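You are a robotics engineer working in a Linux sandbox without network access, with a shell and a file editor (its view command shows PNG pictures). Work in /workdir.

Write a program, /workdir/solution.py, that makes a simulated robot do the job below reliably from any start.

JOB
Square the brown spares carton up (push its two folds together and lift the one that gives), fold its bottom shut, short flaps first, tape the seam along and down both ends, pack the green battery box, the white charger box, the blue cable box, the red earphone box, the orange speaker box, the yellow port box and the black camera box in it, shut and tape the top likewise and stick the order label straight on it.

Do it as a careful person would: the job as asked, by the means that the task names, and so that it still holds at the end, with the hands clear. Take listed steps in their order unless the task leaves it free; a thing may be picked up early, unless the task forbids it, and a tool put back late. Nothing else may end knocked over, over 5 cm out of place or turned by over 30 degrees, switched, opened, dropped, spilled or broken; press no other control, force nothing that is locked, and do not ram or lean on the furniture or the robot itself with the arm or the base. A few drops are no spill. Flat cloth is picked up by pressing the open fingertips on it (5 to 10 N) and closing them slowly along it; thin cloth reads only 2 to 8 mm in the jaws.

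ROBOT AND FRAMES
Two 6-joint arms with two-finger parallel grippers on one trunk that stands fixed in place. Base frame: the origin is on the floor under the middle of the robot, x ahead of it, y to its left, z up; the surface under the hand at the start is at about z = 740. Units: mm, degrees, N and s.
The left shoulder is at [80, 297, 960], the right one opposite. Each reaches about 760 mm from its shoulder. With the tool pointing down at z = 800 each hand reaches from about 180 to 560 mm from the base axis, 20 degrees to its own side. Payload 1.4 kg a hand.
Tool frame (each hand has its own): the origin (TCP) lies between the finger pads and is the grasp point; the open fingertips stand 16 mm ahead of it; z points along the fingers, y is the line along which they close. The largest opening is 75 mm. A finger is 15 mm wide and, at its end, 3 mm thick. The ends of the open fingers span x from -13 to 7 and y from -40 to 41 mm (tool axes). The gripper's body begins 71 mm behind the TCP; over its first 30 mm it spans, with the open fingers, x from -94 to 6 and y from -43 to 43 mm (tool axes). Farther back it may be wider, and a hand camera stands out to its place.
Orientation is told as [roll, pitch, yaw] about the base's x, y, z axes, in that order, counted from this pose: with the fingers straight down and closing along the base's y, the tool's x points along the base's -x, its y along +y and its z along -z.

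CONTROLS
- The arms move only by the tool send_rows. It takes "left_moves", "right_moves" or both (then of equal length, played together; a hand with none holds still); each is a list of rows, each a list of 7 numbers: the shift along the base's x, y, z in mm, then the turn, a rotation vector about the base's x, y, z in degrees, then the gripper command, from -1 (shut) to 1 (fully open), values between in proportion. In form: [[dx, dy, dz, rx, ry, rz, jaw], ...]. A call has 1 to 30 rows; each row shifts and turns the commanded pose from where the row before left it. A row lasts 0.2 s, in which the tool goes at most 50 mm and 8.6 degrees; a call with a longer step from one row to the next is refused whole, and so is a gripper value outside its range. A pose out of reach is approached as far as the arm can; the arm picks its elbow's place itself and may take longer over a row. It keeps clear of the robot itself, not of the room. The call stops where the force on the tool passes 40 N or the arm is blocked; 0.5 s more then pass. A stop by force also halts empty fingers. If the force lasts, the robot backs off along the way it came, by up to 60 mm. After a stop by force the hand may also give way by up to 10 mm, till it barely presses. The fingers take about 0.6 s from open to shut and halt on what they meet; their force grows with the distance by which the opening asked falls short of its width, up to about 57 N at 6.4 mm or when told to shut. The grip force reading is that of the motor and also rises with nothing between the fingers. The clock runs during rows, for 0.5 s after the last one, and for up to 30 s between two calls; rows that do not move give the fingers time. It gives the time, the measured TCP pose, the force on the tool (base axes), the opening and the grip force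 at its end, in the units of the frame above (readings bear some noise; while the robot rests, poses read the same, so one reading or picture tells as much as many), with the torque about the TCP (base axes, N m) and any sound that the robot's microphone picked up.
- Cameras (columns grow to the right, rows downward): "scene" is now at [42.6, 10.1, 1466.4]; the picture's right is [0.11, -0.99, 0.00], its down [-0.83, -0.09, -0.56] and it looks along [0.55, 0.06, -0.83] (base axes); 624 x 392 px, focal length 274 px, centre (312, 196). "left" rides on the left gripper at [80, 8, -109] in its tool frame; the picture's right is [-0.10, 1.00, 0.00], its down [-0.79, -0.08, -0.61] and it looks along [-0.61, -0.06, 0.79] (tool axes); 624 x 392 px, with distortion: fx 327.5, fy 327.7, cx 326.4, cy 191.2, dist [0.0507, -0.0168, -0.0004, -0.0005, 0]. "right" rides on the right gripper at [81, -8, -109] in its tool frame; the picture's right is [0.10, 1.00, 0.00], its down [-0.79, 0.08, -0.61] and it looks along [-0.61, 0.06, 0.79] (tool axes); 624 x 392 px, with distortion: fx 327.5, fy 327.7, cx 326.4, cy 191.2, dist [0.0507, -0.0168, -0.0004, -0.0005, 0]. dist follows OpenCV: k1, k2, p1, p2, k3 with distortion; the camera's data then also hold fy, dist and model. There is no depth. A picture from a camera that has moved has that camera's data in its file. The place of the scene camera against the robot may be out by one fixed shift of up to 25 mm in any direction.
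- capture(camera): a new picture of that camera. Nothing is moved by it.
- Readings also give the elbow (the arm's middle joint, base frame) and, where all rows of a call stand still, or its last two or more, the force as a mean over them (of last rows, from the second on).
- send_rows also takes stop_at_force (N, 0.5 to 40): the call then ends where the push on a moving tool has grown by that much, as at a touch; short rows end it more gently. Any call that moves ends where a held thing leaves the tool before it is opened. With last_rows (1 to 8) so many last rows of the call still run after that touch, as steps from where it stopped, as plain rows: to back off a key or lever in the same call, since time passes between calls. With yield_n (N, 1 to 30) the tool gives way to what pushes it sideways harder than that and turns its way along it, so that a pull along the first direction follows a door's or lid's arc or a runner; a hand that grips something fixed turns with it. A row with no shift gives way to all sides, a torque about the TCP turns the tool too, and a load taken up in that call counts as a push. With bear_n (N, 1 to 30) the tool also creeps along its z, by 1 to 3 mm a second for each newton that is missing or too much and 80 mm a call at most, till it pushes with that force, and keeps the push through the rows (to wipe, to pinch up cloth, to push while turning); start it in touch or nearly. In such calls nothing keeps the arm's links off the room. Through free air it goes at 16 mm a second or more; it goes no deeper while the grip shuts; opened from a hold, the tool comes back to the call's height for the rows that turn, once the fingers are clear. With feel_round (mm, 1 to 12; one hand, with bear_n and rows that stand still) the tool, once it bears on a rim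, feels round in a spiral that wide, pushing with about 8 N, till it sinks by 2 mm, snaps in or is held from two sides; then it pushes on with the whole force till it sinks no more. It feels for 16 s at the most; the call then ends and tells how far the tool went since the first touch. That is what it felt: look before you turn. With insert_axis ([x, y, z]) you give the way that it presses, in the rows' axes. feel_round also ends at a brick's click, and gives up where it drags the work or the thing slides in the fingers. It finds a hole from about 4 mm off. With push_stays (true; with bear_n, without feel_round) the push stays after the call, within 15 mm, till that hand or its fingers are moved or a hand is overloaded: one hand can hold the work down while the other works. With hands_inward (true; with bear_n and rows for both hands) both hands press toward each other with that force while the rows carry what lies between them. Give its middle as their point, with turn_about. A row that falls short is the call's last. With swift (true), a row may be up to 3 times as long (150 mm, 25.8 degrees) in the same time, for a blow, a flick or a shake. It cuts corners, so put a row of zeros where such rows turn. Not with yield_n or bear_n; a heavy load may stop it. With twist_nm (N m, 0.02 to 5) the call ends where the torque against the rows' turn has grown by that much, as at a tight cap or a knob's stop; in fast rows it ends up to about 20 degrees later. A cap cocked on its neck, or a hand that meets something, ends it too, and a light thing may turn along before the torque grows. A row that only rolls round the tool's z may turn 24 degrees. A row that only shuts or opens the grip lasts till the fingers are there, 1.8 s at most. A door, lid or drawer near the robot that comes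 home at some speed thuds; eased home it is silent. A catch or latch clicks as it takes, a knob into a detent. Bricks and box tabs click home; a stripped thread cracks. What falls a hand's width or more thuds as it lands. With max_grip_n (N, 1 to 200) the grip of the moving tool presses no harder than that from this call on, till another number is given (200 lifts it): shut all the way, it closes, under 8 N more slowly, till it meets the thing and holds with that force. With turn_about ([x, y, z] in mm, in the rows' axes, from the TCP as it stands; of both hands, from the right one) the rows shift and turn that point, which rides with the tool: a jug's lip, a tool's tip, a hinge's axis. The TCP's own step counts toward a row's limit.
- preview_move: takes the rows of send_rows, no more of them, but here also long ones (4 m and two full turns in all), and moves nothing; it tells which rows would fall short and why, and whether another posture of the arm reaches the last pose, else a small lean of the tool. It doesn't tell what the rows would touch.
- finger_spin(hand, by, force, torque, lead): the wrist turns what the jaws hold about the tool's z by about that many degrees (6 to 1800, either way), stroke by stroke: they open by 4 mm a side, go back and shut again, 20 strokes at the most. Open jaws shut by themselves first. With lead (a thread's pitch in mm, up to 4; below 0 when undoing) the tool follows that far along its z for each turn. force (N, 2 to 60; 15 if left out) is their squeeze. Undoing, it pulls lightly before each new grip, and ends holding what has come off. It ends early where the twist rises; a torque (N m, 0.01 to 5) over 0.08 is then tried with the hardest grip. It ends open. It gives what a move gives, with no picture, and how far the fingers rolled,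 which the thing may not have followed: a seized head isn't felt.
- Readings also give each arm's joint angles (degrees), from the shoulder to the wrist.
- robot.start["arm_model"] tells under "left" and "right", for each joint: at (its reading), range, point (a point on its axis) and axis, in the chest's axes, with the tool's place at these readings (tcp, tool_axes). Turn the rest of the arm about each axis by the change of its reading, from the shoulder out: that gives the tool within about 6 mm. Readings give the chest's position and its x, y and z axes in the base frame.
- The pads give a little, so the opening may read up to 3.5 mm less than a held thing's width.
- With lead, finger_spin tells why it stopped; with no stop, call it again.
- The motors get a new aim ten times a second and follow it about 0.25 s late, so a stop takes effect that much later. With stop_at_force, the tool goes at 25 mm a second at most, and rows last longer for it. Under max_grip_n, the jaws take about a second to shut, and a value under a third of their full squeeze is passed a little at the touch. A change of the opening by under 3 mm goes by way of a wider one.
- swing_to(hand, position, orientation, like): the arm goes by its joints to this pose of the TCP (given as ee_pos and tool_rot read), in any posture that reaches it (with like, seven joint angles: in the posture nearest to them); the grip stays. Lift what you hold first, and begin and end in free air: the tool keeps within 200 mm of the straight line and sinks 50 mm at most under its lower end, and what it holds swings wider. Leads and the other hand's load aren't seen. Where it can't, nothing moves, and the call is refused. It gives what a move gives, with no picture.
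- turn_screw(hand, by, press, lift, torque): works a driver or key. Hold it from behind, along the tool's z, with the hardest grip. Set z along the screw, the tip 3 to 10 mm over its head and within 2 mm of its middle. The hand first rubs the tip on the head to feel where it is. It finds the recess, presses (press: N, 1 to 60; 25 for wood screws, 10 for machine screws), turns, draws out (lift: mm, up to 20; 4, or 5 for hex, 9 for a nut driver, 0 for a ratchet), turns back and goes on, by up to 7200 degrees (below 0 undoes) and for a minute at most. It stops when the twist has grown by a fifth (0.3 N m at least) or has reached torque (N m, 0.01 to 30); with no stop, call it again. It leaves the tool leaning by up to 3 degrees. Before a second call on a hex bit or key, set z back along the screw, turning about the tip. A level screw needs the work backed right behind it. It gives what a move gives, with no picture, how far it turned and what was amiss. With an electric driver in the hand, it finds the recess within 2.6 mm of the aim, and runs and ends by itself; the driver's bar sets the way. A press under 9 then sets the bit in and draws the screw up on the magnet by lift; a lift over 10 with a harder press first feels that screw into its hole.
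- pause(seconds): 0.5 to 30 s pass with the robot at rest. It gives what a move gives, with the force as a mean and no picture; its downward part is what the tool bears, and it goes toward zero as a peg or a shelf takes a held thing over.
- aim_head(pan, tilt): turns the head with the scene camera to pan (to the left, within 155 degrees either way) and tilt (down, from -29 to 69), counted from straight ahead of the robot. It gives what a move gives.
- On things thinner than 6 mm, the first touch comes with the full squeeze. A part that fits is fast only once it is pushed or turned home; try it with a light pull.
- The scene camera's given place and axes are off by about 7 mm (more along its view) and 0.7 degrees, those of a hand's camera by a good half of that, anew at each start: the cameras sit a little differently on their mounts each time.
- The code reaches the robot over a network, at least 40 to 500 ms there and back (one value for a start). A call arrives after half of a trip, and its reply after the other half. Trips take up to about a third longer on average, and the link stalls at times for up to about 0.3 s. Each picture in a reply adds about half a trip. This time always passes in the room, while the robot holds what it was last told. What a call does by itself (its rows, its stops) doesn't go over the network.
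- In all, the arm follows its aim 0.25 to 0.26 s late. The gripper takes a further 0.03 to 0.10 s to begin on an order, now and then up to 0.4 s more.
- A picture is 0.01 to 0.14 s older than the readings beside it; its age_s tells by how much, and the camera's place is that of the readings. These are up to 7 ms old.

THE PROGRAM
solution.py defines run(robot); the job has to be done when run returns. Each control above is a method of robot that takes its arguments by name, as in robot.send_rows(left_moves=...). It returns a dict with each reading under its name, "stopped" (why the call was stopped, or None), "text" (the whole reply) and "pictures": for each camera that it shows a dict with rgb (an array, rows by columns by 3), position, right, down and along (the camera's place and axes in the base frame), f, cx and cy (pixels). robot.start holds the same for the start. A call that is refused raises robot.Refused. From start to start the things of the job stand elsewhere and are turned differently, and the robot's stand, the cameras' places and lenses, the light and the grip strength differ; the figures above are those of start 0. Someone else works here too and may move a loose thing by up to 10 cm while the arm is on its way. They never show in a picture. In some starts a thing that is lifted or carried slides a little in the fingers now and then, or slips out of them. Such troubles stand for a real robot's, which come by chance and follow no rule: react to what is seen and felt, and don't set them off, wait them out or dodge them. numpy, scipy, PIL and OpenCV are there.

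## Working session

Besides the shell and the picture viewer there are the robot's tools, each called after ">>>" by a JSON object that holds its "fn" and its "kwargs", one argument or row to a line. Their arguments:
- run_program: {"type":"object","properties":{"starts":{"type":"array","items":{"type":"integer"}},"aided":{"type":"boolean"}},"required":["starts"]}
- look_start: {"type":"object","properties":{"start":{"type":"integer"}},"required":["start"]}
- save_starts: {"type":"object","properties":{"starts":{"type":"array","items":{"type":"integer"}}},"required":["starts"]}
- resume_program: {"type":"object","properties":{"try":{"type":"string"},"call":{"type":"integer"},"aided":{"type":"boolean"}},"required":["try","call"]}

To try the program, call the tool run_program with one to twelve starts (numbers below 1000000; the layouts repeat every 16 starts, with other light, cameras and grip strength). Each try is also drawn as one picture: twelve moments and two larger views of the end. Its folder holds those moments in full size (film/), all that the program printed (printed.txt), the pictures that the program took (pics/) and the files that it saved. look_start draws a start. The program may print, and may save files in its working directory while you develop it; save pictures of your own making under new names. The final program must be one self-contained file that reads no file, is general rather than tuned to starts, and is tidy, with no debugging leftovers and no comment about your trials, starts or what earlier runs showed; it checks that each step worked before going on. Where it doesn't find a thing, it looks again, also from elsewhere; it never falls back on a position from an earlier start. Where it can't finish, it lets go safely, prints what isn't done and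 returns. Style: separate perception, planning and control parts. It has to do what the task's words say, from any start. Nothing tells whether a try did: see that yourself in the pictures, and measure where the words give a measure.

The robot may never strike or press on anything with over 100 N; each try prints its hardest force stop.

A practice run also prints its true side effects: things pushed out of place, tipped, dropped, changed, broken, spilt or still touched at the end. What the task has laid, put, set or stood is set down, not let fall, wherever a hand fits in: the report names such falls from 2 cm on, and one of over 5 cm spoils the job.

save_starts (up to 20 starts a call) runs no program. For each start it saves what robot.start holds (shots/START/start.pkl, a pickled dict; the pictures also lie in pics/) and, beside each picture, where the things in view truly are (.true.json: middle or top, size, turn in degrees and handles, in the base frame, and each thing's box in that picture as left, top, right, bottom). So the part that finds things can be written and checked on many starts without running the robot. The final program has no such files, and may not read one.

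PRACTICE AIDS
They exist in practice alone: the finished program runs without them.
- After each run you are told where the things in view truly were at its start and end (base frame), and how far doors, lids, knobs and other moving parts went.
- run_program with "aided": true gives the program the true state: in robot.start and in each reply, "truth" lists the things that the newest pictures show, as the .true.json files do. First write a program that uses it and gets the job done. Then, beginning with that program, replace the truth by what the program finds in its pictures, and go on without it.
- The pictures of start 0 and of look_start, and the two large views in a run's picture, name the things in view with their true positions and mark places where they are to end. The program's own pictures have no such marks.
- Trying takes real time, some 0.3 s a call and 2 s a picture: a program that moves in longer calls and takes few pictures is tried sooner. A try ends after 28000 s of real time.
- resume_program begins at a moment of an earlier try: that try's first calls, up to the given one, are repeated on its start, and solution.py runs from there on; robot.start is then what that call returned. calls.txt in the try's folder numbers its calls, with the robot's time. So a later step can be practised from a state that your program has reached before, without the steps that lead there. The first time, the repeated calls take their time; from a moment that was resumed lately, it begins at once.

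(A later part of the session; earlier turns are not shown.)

```bash
cd /workdir && cp -r p p_v3 && cat p/g_plan.py
```

```text
# ======================================================================================================
# Planning: choosing postures, places and routes
# ======================================================================================================

def gun_load(grasp):
    return Load(Gun.WEIGHT, grasp.inv()(Gun.MASS_CENTRE), Gun.blocks(grasp.inv()))


def box_load(box, grasp):
    return Load(0.6, grasp.inv().p, [box.at(grasp.inv())])


def best_of(choices, rate, enough=9.0):
    """The first choice that rates high enough, or else the best one; and its rating."""
    best = (None, -np.inf)
    for choice in choices:
        rating = rate(choice)
        if rating > best[1]:
            best = (choice, rating)
        if rating >= enough:
            break
    return best


class Planner:
    """Chooses how each move is made, so that the joints reach and nothing is hit."""

    # For each box, in the order of packing: how far from the carton's middle it is meant to go, along it and across it.
    END = 73
    STOWAGE = {"green": (END, 30), "blue": (END, -31), "yellow": (END, 30), "red": (0, 34), "white": (0, -28), "black": (0, 34), "orange": (0, -28)}
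    ROUTE_ROOM = 25.0

    def __init__(self, world, arms):
        self.world, self.arms = world, arms

    # ---- rating

    def judge(self, touched=(), ignored=(), extra=()):
        """A function that tells how much room (mm) or joint travel (degrees), whichever is less, aims leave a hand.

        The fingers may touch the table and the things named in touched.
        """
        for_fingers = Solids(self.world.obstacles("table", *touched, *ignored) + list(extra))
        for_body, for_guard = Solids(self.world.obstacles(*ignored) + list(extra)), Solids([World.PLATE])

        def ease(hand, aims, load=Load()):
            kin = self.arms[hand].kin
            postures = [kin.inverse(aim.pose) for aim in aims]
            margin = min(kin.margin(q) for q in postures) - 1
            if margin < 0:
                return margin - 20
            balls = [np.vstack([kin.balls(q, aim.jaw), carried(aim.pose, load.balls)]) for q, aim in zip(postures, aims)]
            return min(margin, for_fingers.clearance(np.vstack([b[:FINGER_BALLS] for b in balls])),
                       for_body.clearance(np.vstack([b[FINGER_BALLS:] for b in balls])),
                       for_guard.clearance(np.vstack([carried(aim.pose, GUARD) for aim in aims])) - 3)
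        return ease

    def choose(self, hand, move, choices, states, ease=None):
        """A move with its first arguments bound to the choice that suits all of the states."""
        ease = ease or self.judge(ignored=["carton"])
        choice, rating = best_of(choices, lambda choice: ease(hand, [move(*choice, *state) for state in states]))
        trace("choose", hand, getattr(move, "func", move).__name__, choice, rating)
        if rating < 0:
            raise Failed(f"the {hand} hand has no room for its move")
        return partial(move, *choice)

    # ---- routes

    def route(self, hand, start, goal, jaw, other):
        """Postures that lead a hand from one posture to an aim, clear of the things and of the other arm's balls."""
        arm = self.arms[hand]
        end = arm.kin.inverse(goal.pose)
        if arm.kin.margin(end) < -2:
            raise Failed(f"the {hand} hand cannot reach {goal.pose.p.round()}")
        solids = Solids(self.world.obstacles())

        def room(q):
            balls = arm.balls(q, jaw)
            return min(solids.clearance(balls), between(balls, other) - 10)

        first, last = room(start) - 3, room(end) - 3

        def spare(path):
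            worst = 0.0
            for index in sorted(range(1, len(path) - 1), key=lambda index: index % 4):
                worst = min(worst, room(path[index]) - min(self.ROUTE_ROOM, first + 3 * index, last + 3 * (len(path) - 1 - index)))
                if worst < -20:
                    break
            return worst

        path, rating = best_of((self.spaced(arm.kin, [start, *vias, end]) for vias in self.detours(hand, start, end)), spare, -1.0)
        if rating < -1: trace("route", hand, rating)
        if rating < -15:
            raise Failed(f"the {hand} hand finds no clear way to {goal.pose.p.round()}")
        return path

    def raised(self, hand, q, by):
        """A posture with the hand about so much higher."""
        kin = self.arms[hand].kin
        above = kin.inverse(kin.forward(q).shifted(UP * by))
        return above if kin.margin(above) > 2 else np.clip(q - vec(0, by / 12, by / 8, 0, 0, 0), kin.LOW + 25 * np.eye(6)[2], kin.HIGH)

    def detours(self, hand, start, end):
        """Lists of postures to go by, the plainest first."""
        kin, raised = self.arms[hand].kin, partial(self.raised, hand)
        yield []
        for by in (60, 130, 220):
            yield from ([raised((start + end) / 2, by)], [raised(start, by)], [raised(end, by)], [raised(start, by), raised(end, by)])
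        rest = kin.inverse(resting(hand).pose)
        for by in (60, 150):
            yield [raised(start, by), rest, raised(end, by)]
        chance = np.random.default_rng(0)
        for _ in range(60):
            yield [np.clip(raised(q, 80) + chance.normal(size=6) * (20, 10, 15, 25, 25, 20), kin.LOW + 25, kin.HIGH - 5) for q in (start, end)]

    @staticmethod
    def spaced(kin, corners):
        """Postures along straight lines between the given ones, half a row apart at full speed."""
        path = [corners[0]]
        for a, b in zip(corners, corners[1:]):
            poses = [kin.forward(q) for q in np.linspace(a, b, 4)]
            far, turn = np.max([one.gap(two) for one, two in zip(poses, poses[1:])], axis=0) * 3
            path += list(np.linspace(a, b, 2 + int(max(far / 22, turn / 3.9, np.abs(b - a).max() / 4)))[1:])

    def apart(self, paths):
        """Whether both arms can go their ways at the same time."""
        return all(between(*[self.arms[hand].balls(path[round(share * (len(path) - 1))], OPEN) for hand, path in paths.items()]) > 30
                   for share in np.linspace(0.05, 0.95, 14))

    # ---- looking

    def view(self, hand, target, distance):
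        heading = self.heading(hand, target)
        choices = [(0, pitch, heading + turn, distance + farther)
                   for farther in (0, 60, 120) for pitch in (15, 5, -5, -15, -25, -35) for turn in (0, -40, 40)]
        return self.choose(hand, viewing, choices, [(target,)], lambda *way: self.judge()(*way) / 2)(target)

    def view_from(self, hand, target, distance, direction, angle):
        """A sideways hand's view of a target, from about an angle off a direction."""
        def off(choice):
            return abs(math.degrees(math.acos(unit(viewing(*choice, target).pose(EYE) - target) @ direction)) - angle)
        side = SIDE[hand]
        choices = [(side * roll, pitch, -side * yaw, distance)
                   for roll in range(-30, 61, 15) for pitch in range(-60, 31, 15) for yaw in range(60, 136, 15)]
        return self.choose(hand, viewing, sorted(choices, key=off), [(target,)], lambda *way: self.judge()(*way) / 2)(target)

    def calibration_views(self, hand):
        """Views of the flat carton from postures that differ widely in every joint."""
        side, ease, views = SIDE[hand], self.judge(), []
        for roll, pitch, yaw, distance, aside in ((-35, 10, 0, 340, 60), (-50, 30, 50, 360, 0), (-10, -20, 55, 300, 80),
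                                                  (10, 50, 90, 300, 80), (25, 40, -110, 300, 80), (10, -20, -110, 300, 80)):
            target = self.world.carton.pose.p + (0, side * aside, 0)
            nudges = sorted(itertools.product((0, -12, 12), (0, -12, 12), (0, -15, 15)), key=np.count_nonzero)
            view, rating = best_of((viewing(side * roll + a, pitch + b, side * yaw + c, distance, target) for a, b, c in nudges),
                                   lambda aim: ease(hand, [aim, aim.shifted(-UP * 25)]), 5.0)
            if rating > 1:
                views.append(view)
        return views

    @staticmethod
    def nearer(point):
        return "left" if point[1] > 0 else "right"

    def heading(self, hand, point):
        return atan2(*(point - self.arms[hand].kin.base)[1::-1])

    # ---- the carton

    def work_place(self):
        """The level frame on the table where the carton is worked on, with x along the seam as it is taped."""
        table = self.world.table.p
        x, y = max(420, table[0] - World.TABLE_SIZE[0] / 2 + 140), np.clip(table[1] + 55, -20, 20)
        ease = self.judge(ignored=["carton", "gun", *Box.SIZES])
        heading, grasp = np.interp(x, (420, 490), (-27, -36)), gun_grasp(20, 180)
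        nudges = sorted(itertools.product((0, -12, 15), (0, -15, -30), (0, 4, -4, 8)), key=np.count_nonzero)
        place, rating = best_of((level(x + dx, y + dy, TABLE, heading + turn) for dx, dy, turn in nudges), lambda place: min(
            min(self.stroke_ease(lid, grasp, ease), self.steady(lid, grasp, ease)[1]) for lid in self.lids(place)))
        trace("work", place.p, place.yaw, rating)
        return place

    def open_carton(self):
        """The carton as it is to stand for packing: near the table's edge, where the hands reach down into it."""
        x = max(370, self.world.table.p[0] - World.TABLE_SIZE[0] / 2 + 95)
        return Carton(level(x, -20, TABLE + Carton.LID, 90), flaps=(0, 0, 0, 0, 90, 90, 90, 90))

    @staticmethod
    def lids(work):
        """The carton's upper end at the place of work: upright, and standing on its top flaps."""
        return [work.shifted(UP * (2 * Carton.LID + flaps)) for flaps in (0, Carton.FLAP)]

    def squaring(self, ground, ignored=()):
        """The frame between the places where the folds are pushed, that frame once the walls stand and both hands' moves; and their rating."""
        ease = self.judge(ignored=["carton", *ignored])
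        shift = np.clip(ground.p[1] + 20, 0, 70)

        def rated(along):
            first = ground @ Pose((along, 0, 0))
            last = first @ Pose((0, -shift, 0))
            left = best_of((-10, -25, -35, -45), lambda pitch: ease("left", [
                bracing(pitch, first, 2, 0, 8, 50), bracing(pitch, first, 2, 0, 5), bracing(pitch, first, 2, 0, -25),
                bracing(pitch, last, 95, 0, 0, 20), bracing(pitch, last, 95, 0, 130, 150)]))
            right = best_of(itertools.product((-20, -32), (24, 18)), lambda choice: ease("right", [
                caging(*choice, first, 2, 0, 0, 12, 60), caging(*choice, first, 2, 0, 0, 12), caging(*choice, first, 60),
                caging(*choice, last, 95), caging(*choice, last, 140)]))
            return (first, last, partial(bracing, left[0]), partial(caging, *right[0])), min(left[1], right[1])
        return best_of(map(rated, (0, -12, 25)), lambda plan: plan[1], 6.0)[0]

    def flat_place(self):
        """Where the flat carton has to lie to leave the right hand room beside the gun."""
        places = (self.world.carton.ground @ Pose((0, aside, 0)) for aside in (0, 20, 35, 50, 65))
        return best_of(places, lambda ground: self.squaring(ground, Box.SIZES)[1], 6.0)[0]

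    def carton_slide(self, ground):
        """The left hand's move that draws the flat carton to a place, and the points on it where that begins and ends."""
        points = [frame((0, 60, 6)) for frame in (self.world.carton.ground, ground @ Pose((0, 8, 0)))]
        postures = [(from_rpy(-25, pitch, 0),) for pitch in (0, -12, -25, -40)]
        return self.choose("left", sliding, postures, [(point, 0, high) for point in points for high in (0, 45)]), *points

    def turning(self, goal):
        """The carton's frames and the hands' moves that turn it over toward a place.

        A carton that lies askew, or leaves the hands no room for that, is swivelled there instead: if need be, by its long walls first.
        """
        carton = self.world.carton
        ways = [(swivelling(carton.across, goal), TO_SWIVEL)]
        if not carton.askew:
            ways.insert(0, (tumbling(carton, goal), TO_TIP if carton.stands else TO_RAISE))
        elif carton.stands:
            quarter = math.copysign(90, carton.across.yaw)
            ways.append((swivelling(carton.across.moved(0, 0, -quarter), goal, -quarter / 2), BY_LONG_WALLS))
        for frames, hold in ways:
            with contextlib.suppress(Failed):
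                return frames, self.pinches(frames, hold)
        raise Failed("the hands have no room to turn the carton")

    def pinches(self, frames, hold):
        """For each hand, how it pinches the carton through its frames."""
        if frames[-1][1]:
            pitches = sorted(itertools.product(range(-80, -39, 5), range(-25, 31, 5)), key=lambda pair: abs(pair[1] - pair[0] - 80))
        else:
            pitches = [(pitch, pitch) for pitch in (-20, -35, -5, -50, 10, -65, 25, -80)]
        choices = [(hold, lean, *pair) for pair in pitches for lean in (37, 30, 24)]
        states = [(*frames[0], 0, 35), *frames[::2], frames[-1], (*frames[-1], 0, 35)]
        return {hand: self.choose(hand, partial(pinching, hand), choices, states) for hand in HANDS}

    def short_folds(self, lid):
        states = [(lid, *state) for state in SHORT_FOLD[::2] + SHORT_RELEASE[-1:]]
        return {hand: self.choose(hand, partial(folding_short, hand), [(12,), (17,), (22,), (27,)], states) for hand in HANDS}

    def long_folds(self, lid):
        states = [(lid, 0, 0, 40), (lid, 40), (lid, 90)]
        choices = {"left": [(25, -40), (25, -48)], "right": [(45, -10), (45, -22), (45, 5), (38, -30)]}
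        return {hand: self.choose(hand, partial(folding_long, hand), choices[hand], states) for hand in HANDS}

    def flap_way(self, hand, asides, states):
        """A hand's aims as it leads the carton through states by one of the flaps that stand so far aside."""
        choices = [(aside, pitch) for pitch in (-20, -10, -30, -40, -52) for aside in asides]
        grip = self.choose(hand, gripping_flap, choices, [(*states[0], 45, 50), *states, (*states[-1], 45, 50)])
        return [grip(*state) for state in states]

    def drawing(self, goal):
        """The left hand's way as it brings the carton's lid to a goal by a long flap."""
        aside, lid = (Carton.WIDE + Carton.CARD) / 2, self.world.carton.lid
        return {"left": self.flap_way("left", (-aside, aside), [(lid.toward(goal, share), 0) for share in np.linspace(0, 1, 5)])}

    def truing(self, goal):
        """Both hands' ways as they pull the standing carton square by its short flaps, and to a place."""
        carton = self.world.carton
        first = carton.across.shifted(UP * (Carton.LID - 5))
        states = [(first.toward(level(*goal[:2], first.p[2]), share), carton.slant - share * (carton.slant + math.copysign(4, carton.slant)))
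                  for share in np.linspace(0, 1, 5)]
        return {hand: self.flap_way(hand, [SIDE[hand] * (Carton.LONG + Carton.CARD) / 2], states) for hand in HANDS}

    # ---- the gun and the label

    @staticmethod
    def stroke_ease(lid, grasp, ease):
        return ease("right", stroke(grasp, lid, TAPE_CORNERS), gun_load(grasp))

    def steady(self, lid, grasp, ease=None):
        """How the left hand steadies a lid, out of the way of the gun and the right arm; and its rating."""
        ease = ease or self.judge(ignored=["carton"])
        swept = np.vstack([self.arms["right"].outline(aim, gun_load(grasp)) for aim in stroke(grasp, lid, TAPE_CORNERS)])
        moves = (partial(steadying, lean, pitch, lid) for lean in (38, 50) for pitch in (-20, -32, -44))
        return best_of(moves, lambda move: min(ease("left", [move()]), between(self.arms["left"].outline(move()), swept) - 27))

    def tape_grasp(self, lid, place):
        """The grasp on the gun that suits a stroke over a lid and the place where it lies, and its rating."""
        ease = self.judge(ignored=["carton", "gun"])
        return best_of((gun_grasp(pitch, 180) for pitch in (20, 14)),
                       lambda grasp: min(self.stroke_ease(lid, grasp, ease), ease("right", reaching_gun(place, grasp))), 0.0)

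    def carry_grasp(self, places, ease=None):
        """The grasp that takes the gun from one lying place to another, and its rating."""
        ease = ease or self.judge(ignored=["gun"])
        return best_of((gun_grasp(pitch, 0) for pitch in (30, 20, 10, 0)),
                       lambda grasp: ease("right", [aim for place in places for aim in reaching_gun(place, grasp)]))

    def gun_parking(self, work):
        """Where the gun can lie, turned so that it can be taken for taping, and out of the way of all else."""
        home = self.world.gun
        ease = self.judge(ignored=["gun", "carton", *Box.SIZES], extra=[Block(work, (250, 180, 540))])
        zones = Solids(self.work_zones(work) + [Label.feeder(self.world.feeder), World.leaflet(self.world.board)])
        boxes = Solids(self.world.boxes.values())
        at_label = np.vstack([carried(holding_label(30, self.world.feeder, *state).pose, hand_balls(26)) for state in LABEL_APPROACH])

        def limits(place):
            """The room for the gun and for the two grasps on it, the quickest to work out first."""
            balls = np.vstack([block.balls for block in Gun.blocks(place)])
            bonus = 4 * (boxes.clearance(balls) > 20)
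            yield bonus + min(zones.clearance(balls), Solids(Gun.blocks(place)).clearance(at_label), self.world.on_table(balls[:, :3]), 18) - 5
            yield bonus + ease("right", reaching_gun(place, gun_grasp(20, 180)))
            yield bonus + self.carry_grasp([home, place], ease)[1] + 4

        places = [level(x, home.p[1] + dy, home.p[2], yaw) for x in range(330, 531, 10) for dy in range(-60, 101, 10) for yaw in (80, 92, 68, 56)]
        best, rating = None, 0.0
        for place in sorted(places, key=lambda place: abs(place.p[0] - 450) + abs(place.p[1] + 390) / 2):
            if all(limit > rating for limit in limits(place)):
                best, rating = place, min(limits(place))
        trace("parking", best, rating)
        if best is None:
            raise Failed("there is no room to lay the gun ready")
        return best

    def label_moves(self, lid):
        """Where the label goes in the lid's frame, how the right hand holds it and how the left presses it."""
        label, ease = self.world.feeder, self.judge(touched=["feeder", "carton"])

        def rated(along, skew):
            place = lid @ Pose((along, -42, 0))
            laying = [holding_label(skew, place, *state) for state in LABEL_LAY + LABEL_LEAVE]
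            right = ease("right", [holding_label(skew, label, *state) for state in LABEL_APPROACH + LABEL_LIFT] + laying)
            outline = np.vstack([self.arms["right"].outline(aim) for aim in laying[len(LABEL_LAY) - 1:]])

            def beside(posture):
                aims = [dabbing(*posture, place, *spot) for spot in ((42, 0), (45, 60, 60), (45, -25), (-45, -25))]
                return min(ease("left", aims), between(self.arms["left"].outline(aims[0]), outline) - 3)
            posture, left = best_of([(35, -25), (35, -40), (45, -32), (45, -45), (25, -50), (45, -20), (55, -30)], beside)
            return (lid.inv() @ place, partial(holding_label, skew), partial(dabbing, *posture)), min(left, right)
        (moves, _), rating = best_of(itertools.starmap(rated, itertools.product((25, 45, 0), (30, 38, 45, 22))), lambda plan: plan[1])
        trace("label", moves[0].p, moves[1].args, moves[2].args, rating)
        if rating < 0:
            raise Failed("the label cannot be brought to the carton")
        return moves

    # ---- the boxes

    @staticmethod
    def work_zones(work):
        """The room on the table that the carton and the gun sweep at the place of work."""
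        turning = [Block(level(*work.p, yaw), (265, 195, 200)) for yaw in np.linspace(-90, work.yaw, 5)]
        return turning + [Block(level(*work.p), (290, 265, 200)), Block(work, (380, 70, 200))]

    @staticmethod
    def squaring_zones(ground, work):
        """The room that the fingers need beside the flat carton, and the carton on its way to the place of work."""
        sweep = [Block(ground.toward(level(*work.p), share), (285, 260, 200)) for share in (0.3, 0.6)]
        return sweep + [span(ground, (-45, 35), (-340, 165), (0, 100))]

    def stowing(self, name, hand):
        """The best places for a box in the upright carton.  Each hand reaches the end that is away from its own side."""
        meant = np.multiply(self.STOWAGE[name], (SIDE[hand], 1))
        rated = []
        for spot in itertools.product((self.END * SIDE[hand], *range(-24, 25, 4)), (meant[1], *range(-45, 46, 15))):
            box, room = self.stowed(name, spot)
            rated.append((min(room, 13) - np.linalg.norm(spot - meant) / 10, box))
        best = max(rating for rating, _ in rated)
        return [box.at(self.world.carton.lid @ box.pose) for rating, box in sorted(rated, key=lambda pair: -pair[0])[:2] if rating > best - 1]

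    def stowed(self, name, spot):
        """A box at a spot in the lid's frame, on the bottom or on another box.

        Also tells how many mm it has to spare: beside it, under the short flaps as they are bent in, and before it would tip.
        """
        half, packed = np.divide(Box.SIZES[name], 2), list(self.world.packed.values())
        gaps = [(np.abs(spot - box.pose.p[:2]) - half[:2] - np.ptp(box.corners, axis=0)[:2] / 2).max() for box in packed]
        under = max((box for box, gap in zip(packed, gaps) if gap < 0), key=lambda box: box.top[2], default=None)
        bottom = under.top[2] if under else Carton.CARD * (1 + (abs(spot[0]) > 30)) - 2 * Carton.LID
        to_wall = vec(Carton.LONG, Carton.WIDE) / 2 - np.abs(spot) - half[:2]
        below_hinge = -1.5 * Carton.CARD - bottom - 2 * half[2]
        rooms = [gap for box, gap in zip(packed, gaps) if box.top[2] > bottom + 3]
        rooms += [to_wall[1] - 12, max(below_hinge - 54, math.hypot(to_wall[0], below_hinge) - Carton.FLAP + 4), below_hinge - 18]
        if under:
            rooms.append((under.size / 2 - np.abs(under.pose.inv()((*spot, 0))))[:2].min() - 8)
        return Box(name, Pose((*spot, bottom + half[2]))), min(rooms)

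    def packing(self, box):
        """The hand, the grasp, the place in the upright carton and the way there for a box; None if it cannot be taken as it lies."""
        carton = self.world.carton
        ease = self.judge(ignored=["carton", box.name], extra=Carton(carton.pose).panels()[:8])
        hand = self.nearer(box.pose.p)

        def choices():
            for stowed in self.stowing(box.name, hand):
                pitches = (35, 30, 40) if abs(carton.lid.inv()(stowed.pose.p)[0]) > 50 else (0, 6, -6)
                for pitch, turn in itertools.product(pitches, (0, 180)):
                    grasp, place = box_grasp(box, turn, pitch), stowed.at(stowed.pose.moved(0, 0, turn + 90 - 90 * SIDE[hand]))
                    if ease(hand, reaching(box, grasp)) > 3:
                        for last, first in itertools.product((0, 6, 12), (12, 22, 32)):
                            yield hand, grasp, place, lowering(first, last, place, grasp, carton.lid)
        plan, rating = best_of(choices(), lambda plan: ease(hand, plan[3]), 3.5)
        return plan if rating > -3 else None

    def foreseen(self, name, gun):
        """A planner for the time when the named box is to be packed."""
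        world, order = copy.copy(self.world), list(self.STOWAGE)
        world.carton, world.gun = self.open_carton(), gun
        world.boxes = {other: box for other, box in world.boxes.items() if other in order[order.index(name):]}
        return Planner(world, self.arms)

    def grasps(self, box):
        """The hands and grasps that can take a box as it lies, the surest first."""
        ease = self.judge(ignored=[box.name])
        hands = [hand for hand in HANDS if box.pose.p[1] * SIDE[hand] > -120]
        for skews, pitch in itertools.product(((0,), (-14, 14), (-27, 27), (-38, 38)), (0, 15, 28, 38, 47)):
            for skew, turn, hand in itertools.product(skews, (0, 180, 90, 270), hands):
                grasp = box_grasp(box, turn + skew, pitch)
                if box_width(box, grasp) < OPEN - 9 and ease(hand, reaching(box, grasp)) > 3:
                    yield hand, grasp

    def within_reach(self, box):
        """Whether a box can be taken, if need be after it has been drawn nearer."""
        if any(self.grasps(box)):
            return True
        slide = self.slide(box)
        return slide is not None and any(self.grasps(slide[-1]))

    def lane(self, box):
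        """The room in front of a box through which it is reached, or drawn nearer."""
        return span(level(*box.pose.p, self.heading(self.nearer(box.pose.p + (0, 50, 0)), box.pose.p)), (-170, 30), (-55, 55), (-50, 50))

    def restaging(self, box, zones, later):
        """The hand, the grasp, a place outside the zones and the way there, for a box that the planner later has to pack; or None."""
        ease = self.judge(ignored=[box.name])
        by_pitch = itertools.groupby(self.grasps(box), lambda found: round(found[1].R[2, 2], 2))
        grasps = [found for _, alike in itertools.islice(by_pitch, 4) for found in itertools.islice(alike, 3)]
        lanes = [self.lane(other) for other in self.world.boxes.values()
                 if other.name != box.name and min(np.linalg.norm(other.pose.p - arm.kin.base) for arm in self.arms.values()) > 600]
        for suits, spared in ((later.packing, lanes), (later.packing, []), (lambda place: zones and any(later.grasps(place)), [])):
            for hand, grasp in grasps:
                for place in itertools.islice(self.free_places(box, hand, grasp, zones + spared), 300):
                    way = reaching(place, grasp, 16)
                    if ease(hand, way) > 4 and suits(place):
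                        return hand, grasp, place, way
        return None

    def free_places(self, box, hand, grasp, zones):
        """A box at places on the table that leave room round it, the handiest first."""
        x, y = World.TABLE_SIZE[:2] / 2 - 30
        spots = self.world.table(grid((-x, x), (-y, y), box.size[2] / 2, 44).reshape(-1, 3))
        away = np.linalg.norm((spots - self.arms[hand].kin.base)[:, :2], axis=1)
        things = Solids(self.world.obstacles("table", *Box.SIZES) + zones
                        + [Block(other.pose, other.size + 28) for other in self.world.boxes.values() if other.name != box.name])
        rated = []
        for spot, far in zip(spots[away < 640], away[away < 640]):
            room = things.clearance(np.array([(*spot, box.size[1] / 2)]))
            if room > 10:
                rated.append((abs(far - 400) - 4 * min(room, 50), tuple(spot)))
        for (_, spot), turn in itertools.product(sorted(rated), (0, -35, 35, -70, 70)):
            place = box.at(level(*spot, self.heading(hand, vec(*spot)) + turn - atan2(-grasp.R[0, 1], grasp.R[1, 1])))
            if things.clearance(place.balls) > 10:
                yield place

    def slide(self, box):
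        """The hand, its move and the place to which a box that cannot be taken is drawn: if it may be, one where it can.  Or None."""
        slides = itertools.islice(self.slides(box), 12)
        return best_of(slides, lambda slide: any(self.grasps(slide[-1])), 1)[0]

    def slides(self, box):
        ease, things = self.judge(ignored=[box.name]), Solids(self.world.obstacles("table", box.name))
        nearer, least = self.nearer(box.pose.p + (0, 50, 0)), min(things.clearance(box.balls) - 1, 20)
        pulls = sorted(itertools.product(range(30, 151, 20), range(-105, 106, 15)), key=lambda pull: -pull[0] * (0.3 + cos(pull[1])))
        for hand in (nearer, OTHER[nearer]):
            heading = self.heading(hand, box.pose.p)
            postures = [from_rpy(0, -pitch, heading + turn) @ rot_z(spin)
                        for turn in (0, -25, 25, -50, 50) for pitch in (25, 35, 45, 52, 58, 65, 15) for spin in (90, -90)]
            postures = [R for R in postures if ease(hand, [sliding(R, box.top, 0, high) for high in (0, 45)]) > 0]
            for far, turn in pulls if postures else ():
                way = [box.at(box.pose.shifted(rot_z(heading + turn) @ (-far * share, 0, 0))) for share in np.linspace(0, 1, 6)]
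                if min(things.clearance(stage.balls) for stage in way) > least and self.world.on_table(way[-1].corners) > 10:
                    points = np.linspace(*slide_points(box, way[-1]), 3)
                    R, rating = best_of(postures, lambda R: ease(hand, [sliding(R, point) for point in points]))
                    if rating > 0:
                        yield hand, partial(sliding, R), way[-1]

    def retreat(self, hand, start, jaw, other):
        """The aims of the short way that best frees a hand from the things and from the other arm's balls."""
        arm, solids = self.arms[hand], Solids(self.world.obstacles())
        pose = arm.kin.forward(start)
        ways = (UP / 2 - pose.R[:, 2], UP, UP + (0, SIDE[hand], 0))
        ends = [arm.kin.inverse(pose.shifted(unit(way) * far)) for far in (60, 130, 210) for way in ways]

        def room(q):
            balls = arm.balls(q, jaw)
            return min(solids.clearance(balls), between(balls, other) - 20)
        end, _ = best_of([q for q in ends if arm.kin.margin(q) > -2] + [self.raised(hand, start, 60)], room, 15.0)
        return [Aim(arm.kin.forward(q), jaw) for q in self.spaced(arm.kin, [start, end])]
```

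```bash
cd /workdir && cat off.py; cat t.sh; cat why.py
```

```text
# offline access to logged runs: cams(run) -> {call: Camera(.name,.truth)}, states(run) -> {step:(call,job)}
from plib import *
import plib
FIRST=0;LAST=99;SNAP={};SKIP=();LIMIT=1e9
_s=open('/workdir/dev.py').read().replace('def trace(','def trace_dev(').replace('Worker.look=look','')
exec(_s,plib.__dict__)
from plib import *
def cams(run):
    out={}
    for n,fn,kw,r in load(run):
        if fn=='capture': last=r
        elif fn=='camera':
            c=Camera(last['pictures'][kw['name']]); c.pose=thaw(kw['pose']); c.tint=kw['tint']; c.free=cv2.imdecode(kw['free'],0).astype(np.float32); c.name=kw['name']
            c.truth={t['name'].replace('brown spares ',''):t for t in last.get('truth') or []}; out[n]=c
    return out
def states(run):
    out={}
    for n,fn,kw,r in load(run,False):
        if fn=='state': j=revive(kw['job'],None); j.gauge=kw['gauge']; j.call=n; out[kw['step']]=j
    return out
def wall(cam,lid,end,sc=3):
    Y,Z=np.meshgrid(np.arange(-95,95,1/sc)*end,np.arange(10,-115,-1/sc))
    im=sample(cam.rgb,cam.project(lid(np.dstack([np.full_like(Y,end*123.5),Y,Z])))); im=np.ascontiguousarray((255*(im/255)**.7).astype(np.uint8))
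    for z in range(0,-105,-10): r=(10-z)*sc; cv2.line(im,(60*sc,r),(65*sc,r),(0,255,255),1); cv2.putText(im,str(-z),(50*sc,r+4),0,.4,(0,0,255),1)
    cv2.line(im,(95*sc,0),(95*sc,20),(0,255,255),1)
    return im
def lidview(cam,lid,sc=2):
    X,Y=np.meshgrid(np.arange(-140,140,1/sc),np.arange(95,-95,-1/sc))
    im=sample(cam.rgb,cam.project(lid(np.dstack([X,Y,0*X])))); return np.ascontiguousarray((255*(im/255)**.7).astype(np.uint8))
#!/bin/bash
# t.sh RUN START FROM TO [exclude regex]
awk -v a=$3 -v b=$4 '{n=substr($1,2)+0; if(n>=a&&n<=b)print}' runs/$(printf %03d $1)_start$2/trace.txt | grep -Ev "choose|${5:-XXX}" | sed -E 's/^(#[0-9]+) [0-9]+s/\1/; s/\(real.*//; s/F\[ */F[/g; s/  +/ /g' | cut -c1-${W:-220}
# why.py SEED : nearest obstacle for failing choose
import sys
sys.argv=sys.argv[:2]
exec(open('fake.py').read().split("if __name__")[0])
_c=Planner.choose
def choose(self,hand,move,choices,states,ease=None):
    try: return _c(self,hand,move,choices,states,ease)
    except Failed:
        e=ease or self.judge(ignored=['carton']); ch,r=best_of(choices,lambda c:e(hand,[move(*c,*s) for s in states])); k=self.arms[hand].kin
        for s in states:
            a=move(*ch,*s); q=k.inverse(a.pose); B=k.balls(q,a.jaw); O=self.world.obstacles('carton','table')
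            d=[(Solids([o]).clearance(B),i) for i,o in enumerate(O)]; c,i=min(d); j=np.argmin([Solids([O[i]]).clearance(b[None]) for b in B])
            print('WHY',fmt(a.pose.p),fmt(q),'margin %d clear %d'%(k.margin(q),c),fmt(O[i].pose.p),fmt(O[i].size),j,fmt(B[j]))
        raise
Planner.choose=choose
print('\n'.join(l for l in dry(int(sys.argv[1])).split('\n') if 'WHY' in l))
```

```bash
cd /workdir && grep -n "step\|shifting\|slide\|failed\|box (" runs/072_start75/trace.txt | cut -c1-200 | head -70
```

```text
16:#34 74s shifting blu497,234(?)
17:#36 81s box (0.94 blu498,238(?))
22:#49 102s box (0.95 blu476,325(?))
142:#233 520s == 10 pack the green box (real 450 cpu 11)
143:#235 524s box (0.87 gre334,284(?))
150:#247 550s == 11 pack the blue box (real 477 cpu 11)
151:#249 555s box (0.93 blu477,327(?))
158:#261 580s == 12 pack the yellow box (real 502 cpu 11)
159:#261 580s shifting yel276,-268(?)
160:#263 585s box (0.94 yel274,-264(?))
165:#276 608s box (0.95 yel490,-424(?))
166:#278 613s box (0.94 yel487,-428(?))
173:#290 641s == 13 pack the red box (real 550 cpu 12)
174:#290 641s shifting red234,260(?)
175:#290 641s slide (right red246,212(?))
176:#292 645s box (0.76 red244,272(?))
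177:#294 647s box (0.74 red244,272(?))
178:#294 647s shifting red244,272(?)
179:#296 654s box (0.91 red231,262(?))
180:#296 654s slide (right red264,200(?))
181:#298 661s box (0.69 red247,272(?))
182:#300 663s box (0.67 red244,273(?))
183:#300 663s shifting red244,273(?)
184:#303 671s box (0.91 red231,262(?))
185:#303 671s slide (right red264,200(?))
186:#305 678s box (0.72 red247,272(?))
187:#307 680s box (0.70 red247,272(?))
188:#307 680s shifting red247,272(?)
189:#310 688s box (0.91 red231,262(?))
190:#310 688s slide (right red264,200(?))
191:#312 696s box (0.74 red247,272(?))
192:#314 697s box (0.72 red247,272(?))
193:#314 697s shifting red247,272(?)
194:#317 706s box (0.91 red231,262(?))
195:#317 706s slide (right red264,200(?))
196:#319 713s box (0.76 red247,272(?))
197:#321 715s box (0.74 red247,272(?))
198:#321 715s shifting red247,272(?)
199:#324 723s box (0.89 red231,262(?))
200:#324 723s slide (right red264,200(?))
201:#326 730s box (0.69 red247,272(?))
202:#328 732s box (0.67 red247,272(?))
203:#328 732s failed the red box cannot be taken as it lies
206:#337 746s shifting red247,272(?)
207:#339 754s box (0.91 red231,262(?))
208:#339 754s slide (right red264,200(?))
209:#341 762s box (0.75 red247,272(?))
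210:#343 763s box (0.72 red247,272(?))
211:#343 763s shifting red247,272(?)
212:#346 772s box (0.91 red231,262(?))
213:#346 772s slide (right red264,200(?))
214:#348 779s box (0.71 red247,272(?))
215:#350 780s box (0.68 red247,272(?))
216:#350 780s shifting red247,272(?)
217:#353 789s box (0.91 red231,262(?))
218:#353 789s slide (right red264,201(?))
219:#355 796s box (0.75 red247,272(?))
220:#357 798s box (0.73 red247,272(?))
221:#357 798s shifting red247,272(?)
222:#360 806s box (0.92 red231,262(?))
223:#360 806s slide (right red265,200(?))
224:#362 814s box (0.74 red247,272(?))
225:#364 815s box (0.73 red247,272(?))
226:#364 815s shifting red247,272(?)
227:#367 824s box (0.91 red231,262(?))
228:#367 824s slide (right red264,200(?))
229:#369 831s box (0.74 red247,272(?))
230:#371 832s box (0.73 red247,272(?))
231:#371 832s shifting red247,272(?)
232:#374 841s box (0.91 red231,262(?))
```

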